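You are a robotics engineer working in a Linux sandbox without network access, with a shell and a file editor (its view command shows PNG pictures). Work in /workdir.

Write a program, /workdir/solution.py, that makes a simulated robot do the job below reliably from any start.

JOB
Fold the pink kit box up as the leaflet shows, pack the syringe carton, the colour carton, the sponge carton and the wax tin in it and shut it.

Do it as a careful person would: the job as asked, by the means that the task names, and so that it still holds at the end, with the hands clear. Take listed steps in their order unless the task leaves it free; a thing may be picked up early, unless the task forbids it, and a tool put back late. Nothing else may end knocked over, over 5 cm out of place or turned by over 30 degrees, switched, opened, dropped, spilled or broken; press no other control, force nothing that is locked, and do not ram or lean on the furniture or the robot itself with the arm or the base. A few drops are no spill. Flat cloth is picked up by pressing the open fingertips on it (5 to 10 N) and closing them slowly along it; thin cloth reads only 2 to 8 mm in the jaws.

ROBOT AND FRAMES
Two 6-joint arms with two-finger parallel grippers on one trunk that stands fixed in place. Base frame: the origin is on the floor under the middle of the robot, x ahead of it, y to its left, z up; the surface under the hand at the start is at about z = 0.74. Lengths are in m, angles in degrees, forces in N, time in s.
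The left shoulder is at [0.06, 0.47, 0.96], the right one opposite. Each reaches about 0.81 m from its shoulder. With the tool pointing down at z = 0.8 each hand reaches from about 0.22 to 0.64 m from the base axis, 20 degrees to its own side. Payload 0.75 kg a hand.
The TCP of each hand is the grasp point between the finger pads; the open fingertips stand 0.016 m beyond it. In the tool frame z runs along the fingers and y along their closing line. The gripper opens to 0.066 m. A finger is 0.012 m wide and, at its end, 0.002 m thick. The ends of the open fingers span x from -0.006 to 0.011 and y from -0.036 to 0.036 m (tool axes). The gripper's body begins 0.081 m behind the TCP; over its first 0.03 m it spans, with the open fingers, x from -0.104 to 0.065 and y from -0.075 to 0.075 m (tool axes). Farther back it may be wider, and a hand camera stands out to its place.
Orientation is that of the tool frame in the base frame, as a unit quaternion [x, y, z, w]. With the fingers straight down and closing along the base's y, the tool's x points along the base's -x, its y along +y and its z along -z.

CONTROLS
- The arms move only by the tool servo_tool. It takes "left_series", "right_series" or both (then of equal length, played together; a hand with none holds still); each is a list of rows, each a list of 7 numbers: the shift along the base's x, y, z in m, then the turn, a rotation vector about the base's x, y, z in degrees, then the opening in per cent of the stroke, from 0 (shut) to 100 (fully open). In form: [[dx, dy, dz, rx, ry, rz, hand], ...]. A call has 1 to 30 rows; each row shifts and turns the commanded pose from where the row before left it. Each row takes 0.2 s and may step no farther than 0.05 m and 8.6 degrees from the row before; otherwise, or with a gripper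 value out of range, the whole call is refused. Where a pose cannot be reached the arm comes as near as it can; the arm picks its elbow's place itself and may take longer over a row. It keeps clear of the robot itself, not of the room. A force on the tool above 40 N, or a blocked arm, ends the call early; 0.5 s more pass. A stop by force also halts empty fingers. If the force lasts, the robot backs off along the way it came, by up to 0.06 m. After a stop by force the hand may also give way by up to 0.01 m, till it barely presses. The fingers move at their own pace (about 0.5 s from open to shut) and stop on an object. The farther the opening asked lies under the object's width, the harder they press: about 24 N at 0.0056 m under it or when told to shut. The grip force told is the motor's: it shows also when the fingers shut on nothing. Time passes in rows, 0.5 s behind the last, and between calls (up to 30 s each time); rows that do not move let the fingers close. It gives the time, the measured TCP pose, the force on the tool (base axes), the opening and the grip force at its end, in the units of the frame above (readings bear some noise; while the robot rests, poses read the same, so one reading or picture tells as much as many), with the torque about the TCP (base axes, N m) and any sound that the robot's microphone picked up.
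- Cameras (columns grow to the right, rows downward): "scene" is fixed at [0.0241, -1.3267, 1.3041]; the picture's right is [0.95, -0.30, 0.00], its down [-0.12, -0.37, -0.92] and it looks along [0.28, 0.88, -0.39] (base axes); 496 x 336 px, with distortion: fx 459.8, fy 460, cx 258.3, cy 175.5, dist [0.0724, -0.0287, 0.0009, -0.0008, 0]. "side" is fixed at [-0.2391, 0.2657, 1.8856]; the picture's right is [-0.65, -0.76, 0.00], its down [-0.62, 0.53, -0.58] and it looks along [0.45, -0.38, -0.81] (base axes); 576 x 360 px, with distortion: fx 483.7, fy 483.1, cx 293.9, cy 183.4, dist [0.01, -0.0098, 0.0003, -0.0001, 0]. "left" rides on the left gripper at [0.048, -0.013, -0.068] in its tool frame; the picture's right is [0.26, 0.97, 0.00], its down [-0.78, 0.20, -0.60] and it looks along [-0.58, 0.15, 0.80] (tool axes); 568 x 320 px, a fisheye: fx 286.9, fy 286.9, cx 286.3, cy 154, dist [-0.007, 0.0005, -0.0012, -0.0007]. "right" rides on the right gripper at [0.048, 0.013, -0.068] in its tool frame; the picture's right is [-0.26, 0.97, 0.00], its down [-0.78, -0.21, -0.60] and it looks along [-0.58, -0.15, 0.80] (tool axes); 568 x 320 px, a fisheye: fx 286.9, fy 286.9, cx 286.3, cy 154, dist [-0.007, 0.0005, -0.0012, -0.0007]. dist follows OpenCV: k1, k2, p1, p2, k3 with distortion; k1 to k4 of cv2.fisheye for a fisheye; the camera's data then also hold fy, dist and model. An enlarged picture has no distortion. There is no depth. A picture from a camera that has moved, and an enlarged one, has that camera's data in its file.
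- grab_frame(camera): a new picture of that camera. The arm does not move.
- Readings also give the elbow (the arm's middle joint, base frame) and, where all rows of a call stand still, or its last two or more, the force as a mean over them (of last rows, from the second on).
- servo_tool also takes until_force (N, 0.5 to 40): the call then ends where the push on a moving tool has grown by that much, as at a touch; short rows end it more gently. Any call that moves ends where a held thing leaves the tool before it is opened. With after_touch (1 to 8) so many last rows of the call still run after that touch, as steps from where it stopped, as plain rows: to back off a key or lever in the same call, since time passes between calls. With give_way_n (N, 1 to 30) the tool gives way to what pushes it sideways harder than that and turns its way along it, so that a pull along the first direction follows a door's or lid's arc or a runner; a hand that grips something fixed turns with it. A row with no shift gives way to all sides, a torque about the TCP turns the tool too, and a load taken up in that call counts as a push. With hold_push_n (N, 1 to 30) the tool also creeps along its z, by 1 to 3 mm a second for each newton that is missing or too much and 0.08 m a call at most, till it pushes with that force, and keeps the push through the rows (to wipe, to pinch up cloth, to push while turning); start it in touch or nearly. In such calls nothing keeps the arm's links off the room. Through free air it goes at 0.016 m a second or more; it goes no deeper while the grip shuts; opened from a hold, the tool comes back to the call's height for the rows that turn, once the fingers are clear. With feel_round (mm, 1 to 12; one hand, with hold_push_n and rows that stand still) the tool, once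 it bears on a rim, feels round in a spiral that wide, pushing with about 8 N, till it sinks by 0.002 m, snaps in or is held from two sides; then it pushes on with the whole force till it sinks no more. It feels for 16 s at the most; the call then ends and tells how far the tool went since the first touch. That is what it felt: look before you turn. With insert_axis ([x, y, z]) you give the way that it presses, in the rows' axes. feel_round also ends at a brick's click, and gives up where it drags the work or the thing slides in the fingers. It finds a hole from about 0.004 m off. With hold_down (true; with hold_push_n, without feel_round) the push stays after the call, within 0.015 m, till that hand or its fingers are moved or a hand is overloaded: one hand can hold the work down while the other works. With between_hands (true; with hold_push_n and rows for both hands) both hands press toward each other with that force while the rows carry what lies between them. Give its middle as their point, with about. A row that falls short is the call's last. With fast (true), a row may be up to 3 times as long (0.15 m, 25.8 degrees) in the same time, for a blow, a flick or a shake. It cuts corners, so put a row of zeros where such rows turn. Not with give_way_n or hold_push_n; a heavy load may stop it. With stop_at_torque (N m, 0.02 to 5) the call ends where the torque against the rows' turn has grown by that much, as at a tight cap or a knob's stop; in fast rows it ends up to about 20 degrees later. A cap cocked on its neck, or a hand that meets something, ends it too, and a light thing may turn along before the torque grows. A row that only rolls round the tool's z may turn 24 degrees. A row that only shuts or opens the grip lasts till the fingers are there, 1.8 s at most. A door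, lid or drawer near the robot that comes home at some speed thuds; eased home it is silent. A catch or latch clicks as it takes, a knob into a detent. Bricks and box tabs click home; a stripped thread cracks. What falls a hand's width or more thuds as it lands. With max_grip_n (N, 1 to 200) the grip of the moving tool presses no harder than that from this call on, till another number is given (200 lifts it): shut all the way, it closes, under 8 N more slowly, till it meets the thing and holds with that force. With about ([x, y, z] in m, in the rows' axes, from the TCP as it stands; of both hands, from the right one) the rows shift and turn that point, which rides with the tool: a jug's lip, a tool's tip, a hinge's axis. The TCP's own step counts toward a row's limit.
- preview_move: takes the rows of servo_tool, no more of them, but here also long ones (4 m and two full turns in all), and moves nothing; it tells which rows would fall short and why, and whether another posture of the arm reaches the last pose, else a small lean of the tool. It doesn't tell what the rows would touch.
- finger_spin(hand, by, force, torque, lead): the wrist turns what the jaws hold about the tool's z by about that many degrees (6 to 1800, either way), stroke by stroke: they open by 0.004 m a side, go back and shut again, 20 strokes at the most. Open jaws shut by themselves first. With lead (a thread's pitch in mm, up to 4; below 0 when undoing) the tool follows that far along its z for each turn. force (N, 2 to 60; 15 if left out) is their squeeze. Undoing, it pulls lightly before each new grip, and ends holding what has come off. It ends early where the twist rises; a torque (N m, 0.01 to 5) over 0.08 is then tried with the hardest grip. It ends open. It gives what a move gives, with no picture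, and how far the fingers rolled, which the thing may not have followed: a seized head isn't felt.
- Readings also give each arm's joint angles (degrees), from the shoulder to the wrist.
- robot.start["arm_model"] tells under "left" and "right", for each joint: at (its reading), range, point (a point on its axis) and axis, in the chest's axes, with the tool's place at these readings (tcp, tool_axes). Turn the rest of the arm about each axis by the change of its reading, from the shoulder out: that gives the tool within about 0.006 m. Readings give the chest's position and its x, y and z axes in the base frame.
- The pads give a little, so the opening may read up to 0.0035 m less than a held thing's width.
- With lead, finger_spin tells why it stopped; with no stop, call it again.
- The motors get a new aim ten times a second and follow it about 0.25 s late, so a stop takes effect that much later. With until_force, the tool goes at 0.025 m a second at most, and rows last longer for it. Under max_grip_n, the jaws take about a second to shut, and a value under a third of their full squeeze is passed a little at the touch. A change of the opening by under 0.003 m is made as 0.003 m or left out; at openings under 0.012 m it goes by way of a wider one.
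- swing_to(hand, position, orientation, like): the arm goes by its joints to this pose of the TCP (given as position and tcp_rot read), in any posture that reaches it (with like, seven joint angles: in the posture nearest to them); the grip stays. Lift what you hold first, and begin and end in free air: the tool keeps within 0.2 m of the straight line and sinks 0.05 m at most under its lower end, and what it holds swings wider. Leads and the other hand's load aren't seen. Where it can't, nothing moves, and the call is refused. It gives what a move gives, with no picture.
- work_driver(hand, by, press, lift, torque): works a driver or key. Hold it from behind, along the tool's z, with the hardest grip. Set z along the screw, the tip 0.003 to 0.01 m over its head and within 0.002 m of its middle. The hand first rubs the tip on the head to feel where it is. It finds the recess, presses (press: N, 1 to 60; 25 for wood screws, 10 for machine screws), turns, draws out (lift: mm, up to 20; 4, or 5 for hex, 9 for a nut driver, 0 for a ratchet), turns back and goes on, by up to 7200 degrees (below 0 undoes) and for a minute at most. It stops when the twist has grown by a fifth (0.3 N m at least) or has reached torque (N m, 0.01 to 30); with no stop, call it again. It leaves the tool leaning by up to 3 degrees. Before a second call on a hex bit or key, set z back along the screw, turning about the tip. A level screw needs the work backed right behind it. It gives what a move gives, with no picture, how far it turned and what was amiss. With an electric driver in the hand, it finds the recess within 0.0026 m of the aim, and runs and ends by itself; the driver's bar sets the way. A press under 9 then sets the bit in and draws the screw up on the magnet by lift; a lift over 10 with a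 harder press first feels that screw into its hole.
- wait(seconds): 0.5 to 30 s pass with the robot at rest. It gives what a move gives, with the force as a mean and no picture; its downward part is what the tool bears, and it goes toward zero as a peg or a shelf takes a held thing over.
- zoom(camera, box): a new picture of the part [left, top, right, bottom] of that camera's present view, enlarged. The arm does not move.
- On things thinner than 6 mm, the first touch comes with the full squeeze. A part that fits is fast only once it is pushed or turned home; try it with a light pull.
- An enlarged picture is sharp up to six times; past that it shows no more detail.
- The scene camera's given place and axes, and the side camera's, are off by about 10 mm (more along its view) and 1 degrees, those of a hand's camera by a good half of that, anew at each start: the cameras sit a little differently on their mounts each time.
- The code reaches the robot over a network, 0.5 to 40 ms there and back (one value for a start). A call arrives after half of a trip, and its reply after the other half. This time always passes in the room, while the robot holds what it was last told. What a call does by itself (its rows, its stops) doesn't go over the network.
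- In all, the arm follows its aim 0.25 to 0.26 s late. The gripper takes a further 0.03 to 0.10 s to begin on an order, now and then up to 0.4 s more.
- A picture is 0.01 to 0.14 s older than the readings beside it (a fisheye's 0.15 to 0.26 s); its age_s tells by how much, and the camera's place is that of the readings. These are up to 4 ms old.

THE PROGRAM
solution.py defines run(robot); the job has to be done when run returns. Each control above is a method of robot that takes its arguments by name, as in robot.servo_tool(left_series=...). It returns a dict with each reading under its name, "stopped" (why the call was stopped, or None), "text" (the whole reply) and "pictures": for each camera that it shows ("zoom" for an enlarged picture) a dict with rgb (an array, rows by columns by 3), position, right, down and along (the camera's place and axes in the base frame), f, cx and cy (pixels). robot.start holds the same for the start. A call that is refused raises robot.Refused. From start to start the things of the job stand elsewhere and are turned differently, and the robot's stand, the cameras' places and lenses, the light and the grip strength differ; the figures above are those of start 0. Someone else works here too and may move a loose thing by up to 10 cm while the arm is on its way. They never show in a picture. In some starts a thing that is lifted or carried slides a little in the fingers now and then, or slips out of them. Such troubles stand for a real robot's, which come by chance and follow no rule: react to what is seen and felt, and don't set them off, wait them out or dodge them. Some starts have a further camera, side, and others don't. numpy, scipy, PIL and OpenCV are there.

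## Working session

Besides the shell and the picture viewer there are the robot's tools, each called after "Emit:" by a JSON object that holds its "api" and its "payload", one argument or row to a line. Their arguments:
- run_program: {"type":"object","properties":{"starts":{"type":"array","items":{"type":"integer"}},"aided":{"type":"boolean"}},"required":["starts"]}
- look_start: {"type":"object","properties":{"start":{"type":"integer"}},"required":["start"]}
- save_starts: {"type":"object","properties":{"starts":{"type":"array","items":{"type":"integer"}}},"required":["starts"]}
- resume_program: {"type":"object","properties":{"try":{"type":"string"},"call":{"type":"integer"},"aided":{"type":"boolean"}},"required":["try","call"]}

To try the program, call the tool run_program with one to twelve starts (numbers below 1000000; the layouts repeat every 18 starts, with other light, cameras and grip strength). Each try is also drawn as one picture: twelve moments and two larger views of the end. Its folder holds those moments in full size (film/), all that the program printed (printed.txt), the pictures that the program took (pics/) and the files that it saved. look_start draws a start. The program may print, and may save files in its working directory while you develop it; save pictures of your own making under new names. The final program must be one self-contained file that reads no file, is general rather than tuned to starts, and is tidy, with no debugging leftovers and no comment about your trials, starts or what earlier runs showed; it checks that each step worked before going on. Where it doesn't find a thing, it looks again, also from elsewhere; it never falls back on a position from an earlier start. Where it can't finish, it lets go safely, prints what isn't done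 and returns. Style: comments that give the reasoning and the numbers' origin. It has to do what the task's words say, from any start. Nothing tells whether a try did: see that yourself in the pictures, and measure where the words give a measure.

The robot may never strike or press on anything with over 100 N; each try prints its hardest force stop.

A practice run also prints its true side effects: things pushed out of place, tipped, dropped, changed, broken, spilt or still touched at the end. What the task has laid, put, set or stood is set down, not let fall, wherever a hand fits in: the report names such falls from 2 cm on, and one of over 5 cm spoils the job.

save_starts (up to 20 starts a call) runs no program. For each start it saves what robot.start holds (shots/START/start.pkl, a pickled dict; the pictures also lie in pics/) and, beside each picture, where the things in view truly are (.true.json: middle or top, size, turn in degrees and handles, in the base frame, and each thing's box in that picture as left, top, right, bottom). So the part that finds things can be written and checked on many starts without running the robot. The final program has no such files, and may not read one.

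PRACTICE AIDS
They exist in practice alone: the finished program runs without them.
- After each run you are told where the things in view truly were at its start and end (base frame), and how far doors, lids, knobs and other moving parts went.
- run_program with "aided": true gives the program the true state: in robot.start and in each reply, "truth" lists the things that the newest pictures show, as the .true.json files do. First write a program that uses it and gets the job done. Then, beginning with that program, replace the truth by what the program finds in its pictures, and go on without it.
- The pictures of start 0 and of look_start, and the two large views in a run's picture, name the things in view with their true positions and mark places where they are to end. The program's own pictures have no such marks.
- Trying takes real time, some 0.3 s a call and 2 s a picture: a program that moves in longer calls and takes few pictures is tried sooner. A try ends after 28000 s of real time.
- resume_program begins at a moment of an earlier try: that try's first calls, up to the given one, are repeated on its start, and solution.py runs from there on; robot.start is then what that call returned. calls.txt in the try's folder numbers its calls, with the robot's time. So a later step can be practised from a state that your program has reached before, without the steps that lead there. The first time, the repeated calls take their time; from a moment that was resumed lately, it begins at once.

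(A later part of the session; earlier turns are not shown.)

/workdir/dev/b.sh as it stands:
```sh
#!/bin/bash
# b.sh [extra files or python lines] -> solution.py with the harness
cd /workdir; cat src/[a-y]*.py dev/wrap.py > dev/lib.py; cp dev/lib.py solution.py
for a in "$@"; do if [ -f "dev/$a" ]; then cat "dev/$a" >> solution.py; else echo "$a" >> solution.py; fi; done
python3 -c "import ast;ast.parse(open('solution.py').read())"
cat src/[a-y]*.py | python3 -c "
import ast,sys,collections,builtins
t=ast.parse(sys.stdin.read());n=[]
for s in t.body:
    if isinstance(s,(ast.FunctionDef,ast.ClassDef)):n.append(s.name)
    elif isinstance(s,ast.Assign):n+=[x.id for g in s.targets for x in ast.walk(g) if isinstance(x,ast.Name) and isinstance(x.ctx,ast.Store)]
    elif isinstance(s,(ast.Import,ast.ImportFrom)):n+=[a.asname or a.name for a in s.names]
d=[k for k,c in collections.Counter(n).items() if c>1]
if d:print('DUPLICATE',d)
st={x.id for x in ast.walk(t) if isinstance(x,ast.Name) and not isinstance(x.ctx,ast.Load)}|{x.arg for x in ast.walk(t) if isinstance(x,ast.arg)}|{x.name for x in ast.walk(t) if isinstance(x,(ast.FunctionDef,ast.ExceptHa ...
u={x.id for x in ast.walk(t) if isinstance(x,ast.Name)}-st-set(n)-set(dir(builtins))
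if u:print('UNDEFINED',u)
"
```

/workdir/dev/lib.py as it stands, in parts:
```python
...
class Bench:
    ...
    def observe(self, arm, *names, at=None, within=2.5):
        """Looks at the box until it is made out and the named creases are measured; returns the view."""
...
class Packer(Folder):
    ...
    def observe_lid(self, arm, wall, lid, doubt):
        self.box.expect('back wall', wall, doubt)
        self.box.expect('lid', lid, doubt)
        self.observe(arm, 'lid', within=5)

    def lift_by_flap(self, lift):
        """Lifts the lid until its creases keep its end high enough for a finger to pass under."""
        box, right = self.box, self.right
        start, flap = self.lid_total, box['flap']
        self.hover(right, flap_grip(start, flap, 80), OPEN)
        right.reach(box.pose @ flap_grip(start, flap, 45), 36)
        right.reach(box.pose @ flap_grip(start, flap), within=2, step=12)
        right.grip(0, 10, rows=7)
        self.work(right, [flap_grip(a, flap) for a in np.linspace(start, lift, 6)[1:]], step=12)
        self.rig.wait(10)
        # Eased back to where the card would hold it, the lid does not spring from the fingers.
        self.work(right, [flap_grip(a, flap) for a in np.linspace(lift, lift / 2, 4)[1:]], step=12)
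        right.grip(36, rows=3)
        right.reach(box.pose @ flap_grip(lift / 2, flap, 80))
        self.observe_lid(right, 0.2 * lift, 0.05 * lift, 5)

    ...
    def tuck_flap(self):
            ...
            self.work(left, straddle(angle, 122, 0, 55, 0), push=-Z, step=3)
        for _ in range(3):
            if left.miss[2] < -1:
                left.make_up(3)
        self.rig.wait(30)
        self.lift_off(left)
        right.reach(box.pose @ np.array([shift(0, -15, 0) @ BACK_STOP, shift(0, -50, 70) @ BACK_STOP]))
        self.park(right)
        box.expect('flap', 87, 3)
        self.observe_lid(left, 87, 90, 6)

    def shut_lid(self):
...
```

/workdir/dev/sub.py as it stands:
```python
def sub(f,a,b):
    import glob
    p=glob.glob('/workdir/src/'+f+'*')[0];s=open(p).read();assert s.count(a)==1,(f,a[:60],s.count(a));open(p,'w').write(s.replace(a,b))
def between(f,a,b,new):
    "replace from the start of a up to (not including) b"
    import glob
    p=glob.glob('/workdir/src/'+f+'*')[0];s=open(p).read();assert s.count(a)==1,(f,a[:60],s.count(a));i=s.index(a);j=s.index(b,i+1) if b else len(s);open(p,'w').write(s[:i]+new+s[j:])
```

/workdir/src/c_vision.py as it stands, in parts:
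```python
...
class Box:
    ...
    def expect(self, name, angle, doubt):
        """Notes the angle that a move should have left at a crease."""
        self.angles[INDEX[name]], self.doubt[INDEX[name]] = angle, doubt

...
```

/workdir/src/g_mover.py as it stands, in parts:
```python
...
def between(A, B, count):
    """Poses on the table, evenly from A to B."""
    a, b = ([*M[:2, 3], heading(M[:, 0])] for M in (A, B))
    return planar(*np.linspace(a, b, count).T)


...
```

```bash
cd /workdir; cat > /tmp/e.py <<'EOF'
from sub import *
sub('i_', """        box.expect('flap', 87, 3)
        self.observe_lid(left, 87, 90, 6)
""", """        # A shut lid's edges lie on the walls', so it is fitted from there rather than searched for.
        for name, angle, doubt in (('back wall', 87, 1.5), ('lid', 92, 3.9), ('flap', 87, 3)):
            box.expect(name, angle, doubt)
        self.observe(left, 'lid', within=5)
""")
EOF
cd dev; PYTHONPATH=.:$PYTHONPATH python3 /tmp/e.py; grep -n "observe_lid" ../src/*.py; sed -n 296,305p ../src/c_vision.py; ./b.sh; awk 'length>120{print FILENAME": "FNR}' ../src/*.py; cat wrap.py
```

```text
../src/i_lid.py:100:    def observe_lid(self, arm, wall, lid, doubt):
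../src/i_lid.py:119:        self.observe_lid(right, 0.2 * lift, 0.05 * lift, 5)
        self.pose = planar(*fit.pose[:2, 3], heading(fit.pose[:, 0]))
        # The points of an edge share their errors, so a fit is three times less sure than it seems.
        noise = vague + 3 * fit.sigma[6:] / np.sqrt(np.maximum(1 - (fit.sigma / sigma)[6:] ** 2, 1e-6))
        surplus = fit.found - 0.5 * fit.expected
        agrees = (CARRIES @ surplus > 0) | (surplus > 5)
        gain = agrees * doubt ** 2 / (doubt ** 2 + noise ** 2)
        self.angles += gain * (fit.angles - self.angles)
        missing = searched & ~agrees & (CARRIES @ fit.expected > 9)
        self.doubt = np.where(missing, np.minimum(1.4 * doubt, 30), doubt * np.sqrt(1 - gain))
        return True
# ---- development harness (not part of the final program)
import pickle, sys, time, traceback, io
TRUE = {n: ('pink kit box ' + n.replace('far', 'left').replace('near', 'right').replace('wing', 'lid wing').replace('flap', 'lid flap')) for n in NAMES}
class Spy:
    def __init__(s, robot):
        s.robot = robot; s.start = robot.start; s.Refused = robot.Refused; s.n = 0; s.truth = {}; s.fresh = {}
        s.out = open('out.txt', 'w'); s.data = open('data.pkl', 'wb'); s.note(robot.start); s.leaf = None
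        s.watch = s.truth.get('pink kit box', {'centre': [1]})['centre'][0] < 0.29
    def note(s, r):
        if r.get('pictures') and 'truth' in r:
            s.fresh = {t['name']: t for t in r['truth']}; s.truth.update(s.fresh)
    def p(s, *a): print(s.n, *a, file=s.out, flush=True)
    def __getattr__(s, name):
        def f(**kw):
            r = getattr(s.robot, name)(**kw); s.n += 1; s.note(r)
            extra = [k[:40] + ':' + str(v)[:150] for k, v in r.items() if not k.startswith(('left_', 'right_', 'chest', 'text', 'truth', 'pictures', 'stopped', 'time_s', 'taken')) and 'joints allow' not in k and 'stops so far' not in k and 'ush' not in k]
            if name != 'preview_move' and (r.get('stopped') or extra): s.p('  !', name, (r.get('stopped') or '')[:110], *extra)
            if name == 'servo_tool' and s.watch and s.n % 4 == 0:
                s.note(s.robot.grab_frame(camera='scene')); s.n += 1
            t = s.truth.get('box leaflet')
            if t and (t['centre'], t['yaw']) != s.leaf:
                if s.leaf: s.p('LEAFLET', t['centre'], t['yaw'], [f.name for f in traceback.extract_stack()[-7:-2]], r.get('right_position'), r.get('left_position'))
                s.leaf = (t['centre'], t['yaw'])
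            return r
        return f
class Pk(pickle.Pickler):
    def persistent_id(s, o):
        if isinstance(o, type) and o.__module__ == View.__module__ and o.__name__ in globals(): return o.__name__
        if isinstance(o, Spy): return 'SPY'
class Un(pickle.Unpickler):
    def persistent_load(s, n): return globals().get(n)
def _vget(s): return {k: v for k, v in s.__dict__.items() if k not in ('smooth', 'pink', 'blind')}
def _vset(s, d): s.__dict__.update(d)
View.__getstate__ = _vget; View.__setstate__ = _vset
Rig.__getstate__ = lambda s: {**s.__dict__, 'readings': {k: v for k, v in s.readings.items() if k not in ('pictures', 'truth')}}
def record(kind, *o): Pk(SPY.data).dump((kind, SPY.n, *o)); SPY.data.flush()
def records(path):
    f = open(path, 'rb')
    while f.peek(1): yield Un(f).load()
def P(*a): SPY and SPY.p(*a)
def r1(x): return np.round(x, 1)
def true_pose(truth):
    b = truth.get('pink kit box')
    return None if b is None else planar(b['centre'][0] * 1000, b['centre'][1] * 1000, b['yaw'] - 180)
def xyy(M): return r1([M[0, 3], M[1, 3], heading(M[:, 0])])
def short(n): return ''.join(w[0] for w in n.split()) if ' ' in n else n
def draw(view, pose, angles):
    im = view.rgb[..., ::-1].copy(); C = inv(view.pose) @ pose
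    _, Q, _, _ = pink_edges(angles, inv(C)[:3, 3]); px = view.project(apply(C, Q))
    for a in px[~view.hidden(px)]: cv2.circle(im, (int(round(a[0])), int(round(a[1]))), 0, (0, 255, 0), -1)
    return im
_fit = Fit.__init__
def fit_init(s, *a, **k): _fit(s, *a, **k); Box.fit = s
Fit.__init__ = fit_init
_update = Box.update
def update(s, view):
    before = (s.pose.copy(), s.angles.copy(), s.doubt.copy()); ok = _update(s, view); T = SPY.fresh
    record('update', view, before, T)
    bad = []
    for i, n in enumerate(NAMES):
        t = T.get(TRUE[n], {}).get('now')
        if i and (before[2][i] > 4 or (t is not None and abs(t - s.angles[i]) > 2.5)): bad.append('%s=%.0f(%s)%s' % (short(n), s.angles[i], '-' if t is None else '%.0f' % t, '?%.0f' % s.doubt[i] if s.doubt[i] > 3 else ''))
    B = true_pose(T); e = None if B is None else xyy(inv(B) @ s.pose)
    if bad or not ok or VERBOSE or (e is not None and abs(e).max() > 3): P('   see', view.arm.side[0], 'ok' if ok else 'FAIL', '%d/%.2f' % (s.fit.found.sum(), s.fit.share), np.round(xyy(s.pose)).astype(int), 'err', e, *bad)
    return ok
Box.update = update
def logged(cls, name, fmt):
    old = getattr(cls, name)
    def f(s, *a, **k):
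        r = old(s, *a, **k)
        try: t = fmt(s, r, *a, **k)
        except Exception as e: t = 'logerr %r' % e
        if t: P(name, t)
        return r
    f.__name__ = name; setattr(cls, name, f)
def ri(x): return np.round(x).astype(int)
def _item_err(it):
    t = SPY.fresh.get(it.name)
    return '?' if t is None else r1([it.pose[0, 3] - t['centre'][0] * 1000, it.pose[1, 3] - t['centre'][1] * 1000, 0 if it.round else wrap(heading(it.pose[:, 0]) - t['yaw'], 180)])
logged(Mover, 'pick', lambda s, r, arm, it, g, w, *a: '%s %s %s at %s err %s lean %.0f w %.1f G %.1f' % (it.name[:3], arm.side[0], r, ri(xyy(it.pose)), _item_err(it), np.degrees(np.arccos(-g[2, 2])), arm.width, arm.reading('grip_force')))
logged(Mover, 'rake', lambda s, r, it: '%s to %s' % (it.name[:3], ri(xyy(it.pose))))
logged(Mover, 'bring', lambda s, r, t, h: '%s' % ri(xyy(t)))
logged(Packer, 'watched_pose', lambda s, r: 'none' if r is None else '%s' % xyy(r))
logged(Mover, 'haul', lambda s, r, *a: '' if r else 'LOST')
logged(Mover, 'best_place', lambda s, r, needs, *a: '%s room %.0f' % (ri(xyy(r)), s.room_at(r, needs)))
logged(Mover, 'carry', lambda s, r, *t: ri(xyy(s.box.pose)).tolist())
logged(Mover, 'drag', lambda s, r, *t: ri(xyy(s.box.pose)).tolist())
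logged(Folder, 'draw_arc', lambda s, r, arm, c, end, *a: '%s %.0f to %s' % (short(c.name), s.box[c.name], r and round(r)))
logged(Folder, 'sweep_ear', lambda s, r, arm, n, end: '%s to %.0f' % (short(n), end))
logged(Bench, 'survey', lambda s, r: 'box %s err %s leaflet %s n=%d' % (ri(xyy(s.box.pose)), xyy(inv(true_pose(SPY.truth)) @ s.box.pose) if SPY.truth else '', ri(xyy(s.rig.leaflet.pose)), len(s.calibration.sightings)))
_sight = Bench.sight
def sight(s, item, views, worst, stances=None):
    if len(views) == 1: record('sight', views[0], item.name, s.box.pose, s.box.angles.copy(), SPY.fresh)
    ok = _sight(s, item, views, worst, stances)
    if stances: t = SPY.fresh.get(item.name, {}); P('stance', item.name[:3], ok, 'h=%.0f' % stances[0][:, 2].max(), ri(xyy(item.pose)), 'err', _item_err(item), 'true tilt', t.get('tilt'), t.get('centre')); record('stance', views, item.name, s.box.pose, s.box.angles.copy(), SPY.fresh)
    return ok
Bench.sight = sight
_work = Mover.work
def work(s, arm, *a, **k):
    r = _work(s, arm, *a, **k); R = s.box.pose[:3, :3]
    line = '  w %s tip %s miss %s F %s w %.1f G %.0f' % (arm.side[0], ri(apply(inv(s.box.pose) @ arm.pose, TIP + Y * arm.finger * arm.width / 2)), ri(arm.miss @ R), ri(arm.reading('wrist_force') @ R), arm.width, arm.reading('grip_force'))
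    name = sys._getframe(1).f_code.co_name
    P(line, name if name not in TRACE else trace(*TRACE[name]))
    return r
Mover.work = work
def trace(*names):
    SPY.truth = {}
    for c in TRCAM:
        if c in SPY.start['pictures'] or RESUME:
            try: SPY.grab_frame(camera=c)
            except Exception: pass
        if all(TRUE[n] in SPY.truth for n in names): break
    return ' '.join('%s=%s' % (short(n), round(SPY.truth[TRUE[n]]['now']) if TRUE[n] in SPY.truth else '-') for n in names)
_withdraw = Job.withdraw
def withdraw(s):
    if sys.exc_info()[1] is not None:
        tb = traceback.extract_tb(sys.exc_info()[2]); P('TROUBLE', repr(sys.exc_info()[1])[:150], '<'.join(f.name for f in tb[::-1] if f.name not in ('f', 'work'))[:120])
        Pk(open('t%d.pkl' % SPY.n, 'wb')).dump((s, SPY.n, SPY.truth, STEP))
    return _withdraw(s)
Job.withdraw = withdraw
RECOVER = True; STEP = 0
TRCAM = ('side', 'scene', 'left'); SPY = None; PRE = None; TRACE = {}; VERBOSE = False; RESUME = None; LAST = 99; EXTRA = None
def run(robot):
    global SPY, STEP
    np.set_printoptions(suppress=True); SPY = Spy(robot); first = 0
    if RESUME:
        job, SPY.n, SPY.truth, first = Un(open(RESUME, 'rb')).load()
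        old = {it.name: it for it in job.items}; job.items = kit_items()
        for it in job.items: it.pose = old[it.name].pose; it.packed = getattr(old[it.name], 'packed', False); it.fallen = getattr(old[it.name], 'fallen', False); len(getattr(old[it.name], 'stances', [0])) > 1 and (it.fell((0, 0)), it.__dict__.update(pose=old[it.name].pose, fallen=old[it.name].fallen))
        job.box.__dict__.setdefault('locked', np.zeros(len(NAMES), bool)); job.__dict__.setdefault('carried', None)
        if PRE: PRE(job)
    else: job = Job(SPY)
    try:
        for k, (step, _, creases) in enumerate(job.steps()):
            if k < first or k > LAST: continue
            if k > first or not RESUME:
                if k: Pk(open('s%d.pkl' % k, 'wb')).dump((job, SPY.n, SPY.truth, k))
            STEP = k; P('STEP', k, step.__name__, 't=%.0f' % job.rig.readings['time_s'], 'cpu=%.0f' % time.process_time())
            if not RECOVER: step()
            elif not job.attempt(step, creases): raise Trouble('GAVE UP')
        Pk(open('s%d.pkl' % (min(k, LAST) + 1), 'wb')).dump((job, SPY.n, SPY.truth, min(k, LAST) + 1)); P('END t=%.0f' % job.rig.readings['time_s'], 'cpu=%.0f' % time.process_time())
        if EXTRA: EXTRA(job)
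        if LAST > 8: job.withdraw(); P('FINAL', *['%s=%.0f' % (short(n), SPY.truth[TRUE[n]]['now']) for n in NAMES[1:] if TRUE[n] in SPY.truth])
    except Exception:
        P('EXC', traceback.format_exc()[-700:]); Pk(open('sx.pkl', 'wb')).dump((job, SPY.n, SPY.truth, k))
```

```bash
cd /workdir; cat > /tmp/e.py <<'EOF'
from sub import *
between('i_', "    def observe_lid(", "    def lift_by_flap(", "")
sub('i_', """        self.observe_lid(right, 0.2 * lift, 0.05 * lift, 5)
""", """        box.expect('back wall', 0.2 * lift, 5)
        box.expect('lid', 0.05 * lift, 5)
        self.observe(right, 'lid', within=5)
""")
EOF
cd dev; PYTHONPATH=.:$PYTHONPATH python3 /tmp/e.py; ./b.sh; awk 'length>120{print FILENAME": "FNR}' ../src/*.py; cat o.sh; cat ../src/g_mover.py
```

```text
#!/bin/bash
# o.sh [grep pattern] [width] [run] : out.txt of the newest run call; U=n keeps only n lines of each kind
n=${3:-$(ls /workdir/runs | tail -1 | cut -c1-3)}
for d in /workdir/runs/${n}*; do echo "== $(basename $d)"; sed -e 's/  */ /g' -e 's/\[ /[/g' -e 's/\. / /g' -e 's/\.\]/]/g' $d/out.txt | grep -E -v "${V:-^[0-9]+ w }" | grep -E "${1:-.}" | awk -v u=${U:-9999} '{k=$0; gsub(/[-0-9.]+/,"",k); if(++c[k]<=u)print}' | cut -c1-${2:-170}; done
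# ------------------------------------------------------------------------------------ moving things

# What the flat blank and the low fingers round it take up of the table: half width, v from, v to.
WORK_AREA = np.array([(155, -320, 165), (105, -320, 195), (50, -320, 245)])
BOX_AREA = np.array([(150, -320, 105)])  # the same once the front wall is up
ITEM_GRIP = 8  # N: ample for things of some tens of grams, and gentle on light cartons


def beyond_area(area, B, P):
    """How far points P (world) lie outside an area round the box at pose(s) B; the least of them."""
    u, v, _ = np.moveaxis(apply(inv(B)[..., None, :, :], P), -1, 0)
    return np.min([np.max([abs(u) - half, low - v, v - high], 0) for half, low, high in area], 0).min(-1)


def between(A, B, count):
    """Poses on the table, evenly from A to B."""
    a, b = ([*M[:2, 3], heading(M[:, 0])] for M in (A, B))
    return planar(*np.linspace(a, b, count).T)


class Mover(Bench):
    """Moves the things and the box to where the arms can work on them."""

    def __init__(self, robot):
        super().__init__(robot)
        self.site = None  # where the box is to be for the work that needs both arms
        self.carried = None  # arm, item, grasp, width, and the place that it was taken from

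    # ---- things

    def grasps(self, item, packing=False):
        """Tool poses in the item's frame, the width that each grips, and how awkward each is."""
        slack = (0, 25, -25, 45, -45) if item.size[0] > 100 and not packing else (0,)
        grips = item.grips if item.round or not packing else item.grips[:1]
        leans, rolls = ((0, 10, -10), (0,)) if packing else ((0, 15, -15, 30, -30, 42, -42), (0, 13, -13))
        poses, widths, costs = [], [], []
        for grip, flip, lean, roll, along in itertools.product(grips, (0, 180), leans, rolls, slack):
            width = item.size[1] if item.round or grip else item.size[0]
            R = rot(Z, grip + flip - 90) @ rot(X, roll) @ rot(Y, lean) @ DOWN
            # The fingertips end 5 mm above the table, the last 16 mm of the pads round the middle.
            tip = (along, 0, 5 + (width / 2 + 6) * np.sin(np.radians(abs(roll)))) + 8 * R[:, 2] * (1, 1, 0)
            M = frame(R, tip - R @ TIP)
            if apply(M, HULL[HULL[:, 2] < -60])[:, 2].min() > 28:
                poses.append(M)
                widths.append(width)
                costs.append(abs(lean) * 0.4 + abs(roll) * 1.2 + abs(along) * 0.3 + (width > 50) * 5)
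        return np.array(poses), np.array(widths), np.array(costs)

    def clear_of_others(self, item, P):
        """How far points (..., n, 3) are from the other things; the least of them."""
        spare = [np.full(P.shape[:-1], 100.0)]
        for thing in self.items:
            if thing is not item:
                spare.append((abs(apply(inv(thing.pose), P)[..., :2]) - thing.size[:2] / 2).max(-1))
        return np.min(spare, (0, -1))

    def grasp_room(self, arm, item, M, width):
        """Room for the arm, and for its fingers to close on the item, at world poses M."""
        reach = np.stack([width / 2 + 2, width / 2 + 9, np.minimum(width + 16, OPEN) / 2 + 7], -1)
        corners = grid([-8, 14], [-1, 1], [8]).reshape(-1, 3)
        fingers = corners * np.stack(np.broadcast_arrays(1, reach, 1), -1)[..., None, :]
        fingers = apply(M[..., None, :, :], fingers.reshape(*reach.shape[:-1], -1, 3))
        spare = [arm.room(M), arm.room(shift(0, 0, 70) @ M), 2 * self.clear_of_others(item, fingers),
                 2 * self.box.clearance(fingers).min(-1),
                 self.box.clearance(apply(M[..., None, :, :], HULL[HULL[:, 2] < -60])).min(-1) - 20]
        return np.min(spare, 0)

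    def best_grasp(self, arm, item, packing=False):
        """(pose in the item's frame, width) of the arm's best grasp, or None."""
        G, widths, costs = self.grasps(item, packing)
        room = self.grasp_room(arm, item, item.pose @ G, widths)
        costs = costs + abs(arm.yaw_of(item.pose @ G)) / 60
        k = np.argmax(np.minimum(room, 12) - costs + 100 * np.minimum(room, 0))
        return (G[k], widths[k]) if room[k] > -2 else None

    def free_spot(self, arm, item, grasp, width, keep_free):
        """Where the arm best sets the item down: out of the way and handy for the left hand, or
        failing that nearer to the left arm. Returns None if there is no such place.
        """
        places = grid(np.arange(200, 640, 12), np.arange(-120, 400, 12), np.arange(0, 360, 30)).reshape(-1, 3)
        places = places[norm(places[:, :2] - SHOULDER['left'][:2], axis=1) < 620]
        B = planar(*places.T)
        rim = apply(B[:, None], item.rim)
        # Other things are kept far enough off for a finger to fit between.
        corners = self.box.corners
        box_area = [(abs(corners[:, 0]).max(), corners[:, 1].min(), corners[:, 1].max())]
        spare = np.min([self.table.room(rim).min(-1) - 10, self.clear_of_others(item, rim) - 24,
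                        beyond_area(box_area, self.box.pose, rim) - 18], 0)
        B, rim, spare = B[spare > 0], rim[spare > 0], spare[spare > 0]
        spare = np.minimum(spare, self.grasp_room(arm, item, B @ grasp, width))
        G, widths, costs = self.grasps(item, True)
        handy = self.grasp_room(self.left, item, B[:, None] @ G[costs < 9], widths[costs < 9]).max(-1) - 4
        away = np.min([beyond_area(area, M, rim) for area, M in keep_free], 0)
        score = (np.minimum(spare, 8) + np.minimum(handy, 8) + np.minimum(away, 15)
                 - 0.01 * norm(B[:, :2, 3] - item.pose[:2, 3], axis=1) - 1000 * (spare < 0))
        good = np.min([spare, handy, away], 0) > 0
        if good.any():
            # The fewer of the good places it blocks, the more room is left for the things to follow.
            others = apply(inv(B[good])[:, None], np.unique(B[good, :3, 3], axis=0)[::3])
            score[good] += 100 - 20 * (abs(others) < item.size / 2 + 48).all(-1).mean(-1)
        if len(B) == 0 or score.max() < -500:
            return None
        return B[score.argmax()]

    def pick(self, arm, item, grasp, width):
        """Takes the item, unless a last look shows that it has been moved. Tells if it is held."""
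        opening = min(width + 16, OPEN)
        self.park(self.other(arm))
        before = item.pose
        R = (before @ grasp)[:3, :3]
        self.fly(arm, frame(R, before[:3, 3] - R @ (-35, 0, 103)), OPEN)  # all of it in the picture
        view = arm.look()
        if not self.sight(item, [view], 4):
            # Partly hidden, it is seen too poorly to correct its pose, but well enough to be sure of it.
            if not any(norm(M[:2, 3] - before[:2, 3]) < 20 for _, M in item.sightings(view, self.box, item.stances)):
                return False
        if item.standing:
            return False
        # The outline does not tell a thing's ends apart, nor the tin's turn.
        turned = 0 if item.round else wrap(heading(item.pose[:, 0]) - heading(before[:, 0]), 180)
        item.pose = planar(*item.pose[:2, 3], heading(before[:, 0]) + turned)
        M = item.pose @ grasp
        if norm(item.pose[:2, 3] - before[:2, 3]) > 15 or abs(turned) > 15 or arm.room(M) < -6:
            return False
        arm.reach([arm.within_reach(shift(0, 0, z) @ M) for z in (55, 22)], opening, within=1.5)
        arm.reach(M, step=8)
        arm.grip(0, ITEM_GRIP, rows=9)
        if abs(arm.width - width + 1) < 6:
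            self.carried = (arm, item, grasp, width, item.pose)
            return True
        self.let_go(arm, opening)
        return False

    def let_go(self, arm, opening):
        arm.grip(opening, rows=3)
        self.carried = None
        arm.reach(shift(0, 0, 60) @ arm.pose, step=12)

    def haul(self, poses, step):
        """Moves the hand that holds an item. Tells whether it still holds it."""
        arm, item, _, width, _ = self.carried
        arm.slipped_at = apply(poses[0], TIP)
        arm.reach(poses, within=1.5, step=step, turn=5)
        if abs(arm.width - width + 1) > 7:
            item.fell(arm.slipped_at)
            self.let_go(arm, OPEN)
        return self.carried is not None

    def hold_over(self, target, height):
        """Takes the held item over a place, with its underside at a height. Tells if it is held."""
        arm, _, grasp, _, _ = self.carried
        over = [shift(0, 0, height + apply(grasp, TIP)[2] - apply(P, TIP)[2]) @ P for P in (arm.goal, target @ grasp)]
        return self.haul(over[:1], 10) and self.haul(over[1:], 15)

    def bring(self, target, height):
        """Carries the held item at a height, and sets it down at the target."""
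        arm, item, grasp, width, _ = self.carried
        if self.hold_over(target, height) and self.haul([shift(0, 0, 9) @ target @ grasp], 8):
            arm.move([target @ grasp] * 3, step=3)
            item.pose, item.fallen = planar(*target[:2, 3], heading(target[:, 0])), False
            self.let_go(arm, min(width + 10, OPEN))

    def rake(self, item):
        """Draws an item 35 mm under the shut fingertips, to where it is easier to take.

        One that leans on a wall slides down flat on the way, and one on its edge is laid over.
        """
        turns = heading(item.pose[:, 0]) + (np.array([90, 270]) if item.standing else np.arange(0, 360, 20))
        item.pose = planar(*item.pose[:2, 3], heading(item.pose[:, 0]))
        middle, ways = item.pose[:3, 3], np.c_[35 * unit(turns), 0 * turns]
        ends = frame(p=ways) @ item.pose
        G, widths, _ = self.grasps(item)
        rim = apply(ends[:, None], item.rim)
        room = np.max([self.grasp_room(arm, item, ends[:, None] @ G, widths) for arm in self.rig.arms], (0, 2))
        way = ways[np.argmax(np.minimum(room, 5) + np.minimum(self.box.clearance(middle + ways), 60)
                             + 0.3 * np.minimum(self.clear_of_others(item, rim), 5)
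                             - 1000 * (self.table.room(rim).min(-1) < 5))]
        for lean, arm, yaw in itertools.product((0, 20, 40, 55), self.rig.arms, (0, 45, -45, 90, -90)):
            M = hand(middle, yaw, lean, heading(SHOULDER[arm.side] - middle))
            if arm.room(frame(p=np.array([20 * Z, 90 * Z, way + 20 * Z])) @ M).min() > 0:
                break
        else:
            raise Trouble('neither arm reaches the %s' % item.name)
        self.park(self.other(arm))
        self.fly(arm, shift(0, 0, 85) @ M, 0, within=2)
        drawn = 0
        for _ in range(45):
            # The aim stays a little under the tips, so they sink until they bear with some 7 N.
            height = apply(arm.pose, TIP)[2]
            arm.move([frame(p=way * drawn / 7 + (height - 1.5) * Z) @ M] * 3, push=-4 * Z)
            drawn += drawn > 0 or apply(arm.pose, TIP)[2] > height - 0.7
            if drawn > 7 or height < 13:
                break
        self.lift_off(arm)
        item.pose = frame(p=way * min(drawn / 7, 1)) @ item.pose

    def lies_packed(self, item):
        """Whether it was set down in its slot, or at least lies in the box where no hand can get at it.

        The limits allow for the 4 mm by which a sighting errs.
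        """
        M = inv(self.box.pose) @ item.pose
        u, v, _ = apply(M, item.rim).T
        inside = self.box.locked.any() and abs(u).max() < 95 and v.min() > -81 and v.max() < 74
        if item.fallen or item.standing or not inside:
            return False
        turn = 0 if item.round else wrap(heading(M[:, 0]) - item.slot[2] + item.grips[0] - 90, 180)
        in_slot = norm(M[:2, 3] - item.slot[:2]) < 11 and abs(turn) < 15
        return in_slot or not any(self.best_grasp(arm, item) for arm in self.rig.arms)

    def stow(self, item, keep_free):
        """Gets an item out of the areas given, to where the left hand can take it for packing."""
        def done():
            item.packed = self.lies_packed(item)
            away = min(beyond_area(area, M, apply(item.pose, item.rim)) for area, M in keep_free)
            ready = away > -4 and not item.fallen and not item.standing
            return item.packed or ready and self.best_grasp(self.left, item, True)

        misses = rakes = 0
        if not done():
            self.find(item)
        for _ in range(10):
            if done():
                return
            grasps = [(arm, grasp) for arm in self.rig.arms if (grasp := self.best_grasp(arm, item))]
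            if not grasps or misses == 2 or item.standing:
                self.rake(item)
                misses, rakes = 0, rakes + 1
                item.fallen &= rakes < 4  # it is flat by now, but too closely hemmed in to be lifted
            else:
                for arm, grasp in grasps:
                    spot = self.free_spot(arm, item, *grasp, keep_free)
                    if spot is not None and (item.fallen or norm(untwist(inv(spot) @ item.pose)) > 15):
                        break
                else:
                    break
                misses = 0 if self.pick(arm, item, *grasp) else misses + 1
                if not misses:
                    self.bring(spot, 32 + (self.box.top if self.box.top > 10 else 0))
            self.find(item)
        if not done():
            raise Trouble('the %s could not be put out of the way' % item.name)

    def make_way(self, area, poses):
        """Stows every loose thing that lies in the area round any of these poses of the box."""
        keep_free = [(area, M) for M in poses] + [(WORK_AREA if self.box['wall top'] < 70 else BOX_AREA, self.site)]
        for item in sorted(self.items, key=lambda item: norm(item.pose[:3, 3] - SHOULDER['left'])):
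            if not item.packed:
                self.stow(item, keep_free)

    # ---- the box

    def work(self, arm, poses, opening=None, push=None, **options):
        """Arm.move with poses and force in the box frame."""
        B = self.box.pose
        return arm.move(B @ np.asarray(poses), opening, None if push is None else B[:3, :3] @ push, **options)

    def hover(self, arm, M, opening):
        """Goes to a pose of the box frame and looks; if the box has been moved, goes after it."""
        for _ in range(3):
            before = self.box.pose
            self.fly(arm, before @ M, opening)
            if not self.box.update(arm.look()):
                self.observe(arm)
                if norm(untwist(inv(before) @ self.box.pose)) < 4:
                    return self.fly(arm, self.box.pose @ M, opening)
            elif norm(untwist(inv(before) @ self.box.pose)) < 8:
                return None
            if arm.room(self.box.pose @ M) < 0:
                break
        raise Trouble('the box is not where it was')

    def press(self, arm, pose_at, force, lean=0, sideways=NO_PUSH):
        """Sets the fingertips down on flat card, pose_at(height of the tips), and keeps them pressed.

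        The aim first goes as far under the card as the soft arm needs for that force; the robot's
        own control, which pushes along the fingers, then only has to trim it.
        """
        arm.reach(self.box.pose @ pose_at(8), within=1.5)
        self.work(arm, [pose_at(z) for z in (5.5, CARD, CARD, CARD, CARD)], push=sideways - (force - 1) * Z)
        self.work(arm, [pose_at(CARD)] * 4, **holding(force, lean))

    def unload(self, arm):
        """Takes the force off until the tips have just left the card."""
        M, pressed = arm.goal, apply(arm.pose, TIP)[2]
        for rise in range(2, 16, 3):
            arm.move([shift(0, 0, rise) @ M] * 3, push=NO_PUSH)
            if apply(arm.pose, TIP)[2] > pressed + 0.7:
                break
        arm.trust = 0

    def release(self, arm):
        """Opens the jaws about the fingertip that bears the load. Opened under load, they would
        drive that tip into the card, where it sticks fast.
        """
        self.unload(arm)
        was, clear = arm.width, shift(0, 0, 3) @ arm.goal
        arm.move([clear] * 2)
        widths = np.linspace(was, OPEN, int((OPEN - was) / 5) + 2)[1:]
        arm.move([clear @ shift(0, -arm.finger * (w - was) / 2, 0) for w in widths], widths, max_grip_n=200)
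        arm.finger = 0

    def lift_off(self, arm, height=70):
        """Takes the force off before moving away: a pressed tip would drag the card along."""
        self.unload(arm)
        arm.finger = 0
        arm.reach(shift(0, 0, height) @ arm.pose)

    def room_at(self, B, needs):
        """The least room, with the box at pose(s) B, for it and for (arm, pose, force) in its frame.

        A need without an arm is a pose to which the box itself may slide during the work.
        """
        def corners(pose):
            return apply(pose[..., None, :, :], self.box.corners)

        # The rim may overhang the table's edge, but not the parts that get pressed on.
        pressed = apply(B[..., None, :, :], grid([-75, 75], [-200, 70], [0]).reshape(-1, 3))
        spare = [corners(B)[..., 0].min(-1) - 110, self.table.room(pressed).min(-1) - 5]
        for arm, M, push in needs + [(None, np.eye(4), NO_PUSH)]:
            spare.append(arm.room(B @ M, B[..., :3, :3] @ push) if arm
                         else self.rig.leaflet.distance(corners(B @ M)).min(-1) - 10)
        return np.min(spare, 0)

    def best_place(self, needs, near, yaws=tuple(range(-20, 21, 4))):
        """The box's pose with the most room, up to 18 mm, and of those the nearest to a given one."""
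        places = grid(np.arange(280, 480, 10), np.arange(-300, 100, 10), yaws).reshape(-1, 3)
        B = planar(*places.T)
        room = self.room_at(B, needs)
        way = norm((places - (*near[:2, 3], heading(near[:, 0]))) * (1, 1, 4), axis=1)
        k = np.argmax(np.minimum(room, 18) + 10 * np.minimum(room - 1, 0) - 0.08 * way)
        if room[k] < -8:
            raise Trouble('there is no place for the box at which the arms can do the next step')
        return B[k]

    def ensure(self, needs):
        """Moves the box, and things in its way, until it lies where these poses can be taken."""
        area = WORK_AREA if self.box['wall top'] < 70 else BOX_AREA
        for attempt in range(6):
            box, room = self.box, self.room_at(self.box.pose, needs)
            target = box.pose if room > 0 else self.best_place(needs, between(box.pose, self.site, 4)[2])
            # The margins in Arm.room leave a few mm in hand, for where no place is much better.
            if room > min(self.room_at(target, needs) - 4, 0 if attempt < 3 else -5):
                return self.make_way(area, [box.pose])
            hold, move = self._best_hold(self._side_holds(), target), self.carry
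            if not hold:
                # Dragging cannot turn the box. If that is needed, it brings a side within reach.
                level = planar(*target[:2, 3], heading(box.pose[:, 0]))
                with suppress(Trouble):
                    level = self.best_place(needs, box.pose, [heading(box.pose[:, 0])])
                hold, move = self._best_hold(self._flat_holds(), level), self.drag
            if not hold:
                raise Trouble('neither arm can move the box')
            self.make_way(area, between(box.pose, hold[-1], 5))
            self.park(self.other(hold[0]))
            riders = [(item, inv(box.pose) @ item.pose) for item in self.items if item.packed]
            move(*hold)
            for item, M in riders:
                item.pose = box.pose @ M
        raise Trouble('the box could not be moved to where the arms can work on it')

    def _side_holds(self):
        """(cost, arm, pose, force) for taking a raised side by its faces, 20 mm below its top."""
        box = self.box
        return [(abs(v) / 8, arm, hand(box.points(name, (s * 118, v, CARD / 2)), yaw, s * (90 - box[name])), NO_PUSH)
                for name, s in (('near side', -1), ('far side', 1)) if box[name] > 65
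                for arm, v, yaw in itertools.product(self.rig.arms, (0, -40, 40), (90, -90))]

    def _flat_holds(self):
        """The same for pressing two fingertips on bare, flat card."""
        places = (-160,) if any(item.packed for item in self.items) else (-60, 0, -150, 60)
        return [(abs(v + 60) / 10 + lean / 5, arm, hand((0, v, 0), 0, lean, 180), -14 * Z)
                for arm in self.rig.arms for v in places for lean in (0, 25) if v < 60 or self.box.top < 30]

    def _best_hold(self, holds, target):
        """The arm and pose with room for the longest part of the way, and where that part ends."""
        way = between(self.box.pose, target, 7)
        rooms = np.array([np.minimum.accumulate(arm.room(way @ M, push)) for _, arm, M, push in holds])
        if not holds or rooms[:, 1].max() <= 0:
            return None
        k = np.argmax(100 * (rooms > 0).sum(1) + np.clip(rooms[:, -1], 0, 15) - [hold[0] for hold in holds])
        return holds[k][1], holds[k][2], way[(rooms[k] > 0).sum() - 1]

    def drag(self, arm, M, target):
        """Slides the box under two pressed fingertips: card grips them better than the table."""
        self.hover(arm, shift(0, 0, 70) @ M, OPEN)
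        self.press(arm, lambda z: shift(0, 0, z) @ M, 13)
        way = (target @ M - self.box.pose @ M)[:3, 3]
        arm.move([arm.goal] * 2, push=6 * way / (norm(way) + 1e-9) - 14 * Z)
        arm.move(target @ shift(0, 0, CARD) @ M, step=5, **holding(12))
        self.lift_off(arm)
        self.box.pose = target
        self.observe(arm)

    def carry(self, arm, M, target):
        """Slides and turns the box by a raised side."""
        self.hover(arm, M @ shift(0, 0, -70), OPEN)
        arm.reach(self.box.pose @ M @ shift(0, 0, -30), 36)
        arm.reach(self.box.pose @ M, within=2, step=12)
        arm.grip(0, 16, rows=7)
        arm.reach(between(self.box.pose, target, 3)[1:] @ shift(0, 0, 2) @ M, step=10, turn=3)
        arm.reach(target @ M, within=2)
        self.box.pose = target
        arm.grip(30, rows=3)
        arm.reach(target @ M @ shift(0, 0, -50), step=15)
        self.observe(arm)


def holding(force, lean=0):
    """Options under which the robot keeps a downward force, also after the call."""
    return {'hold_push_n': float(force * np.cos(np.radians(lean))), 'hold_down': True}
```

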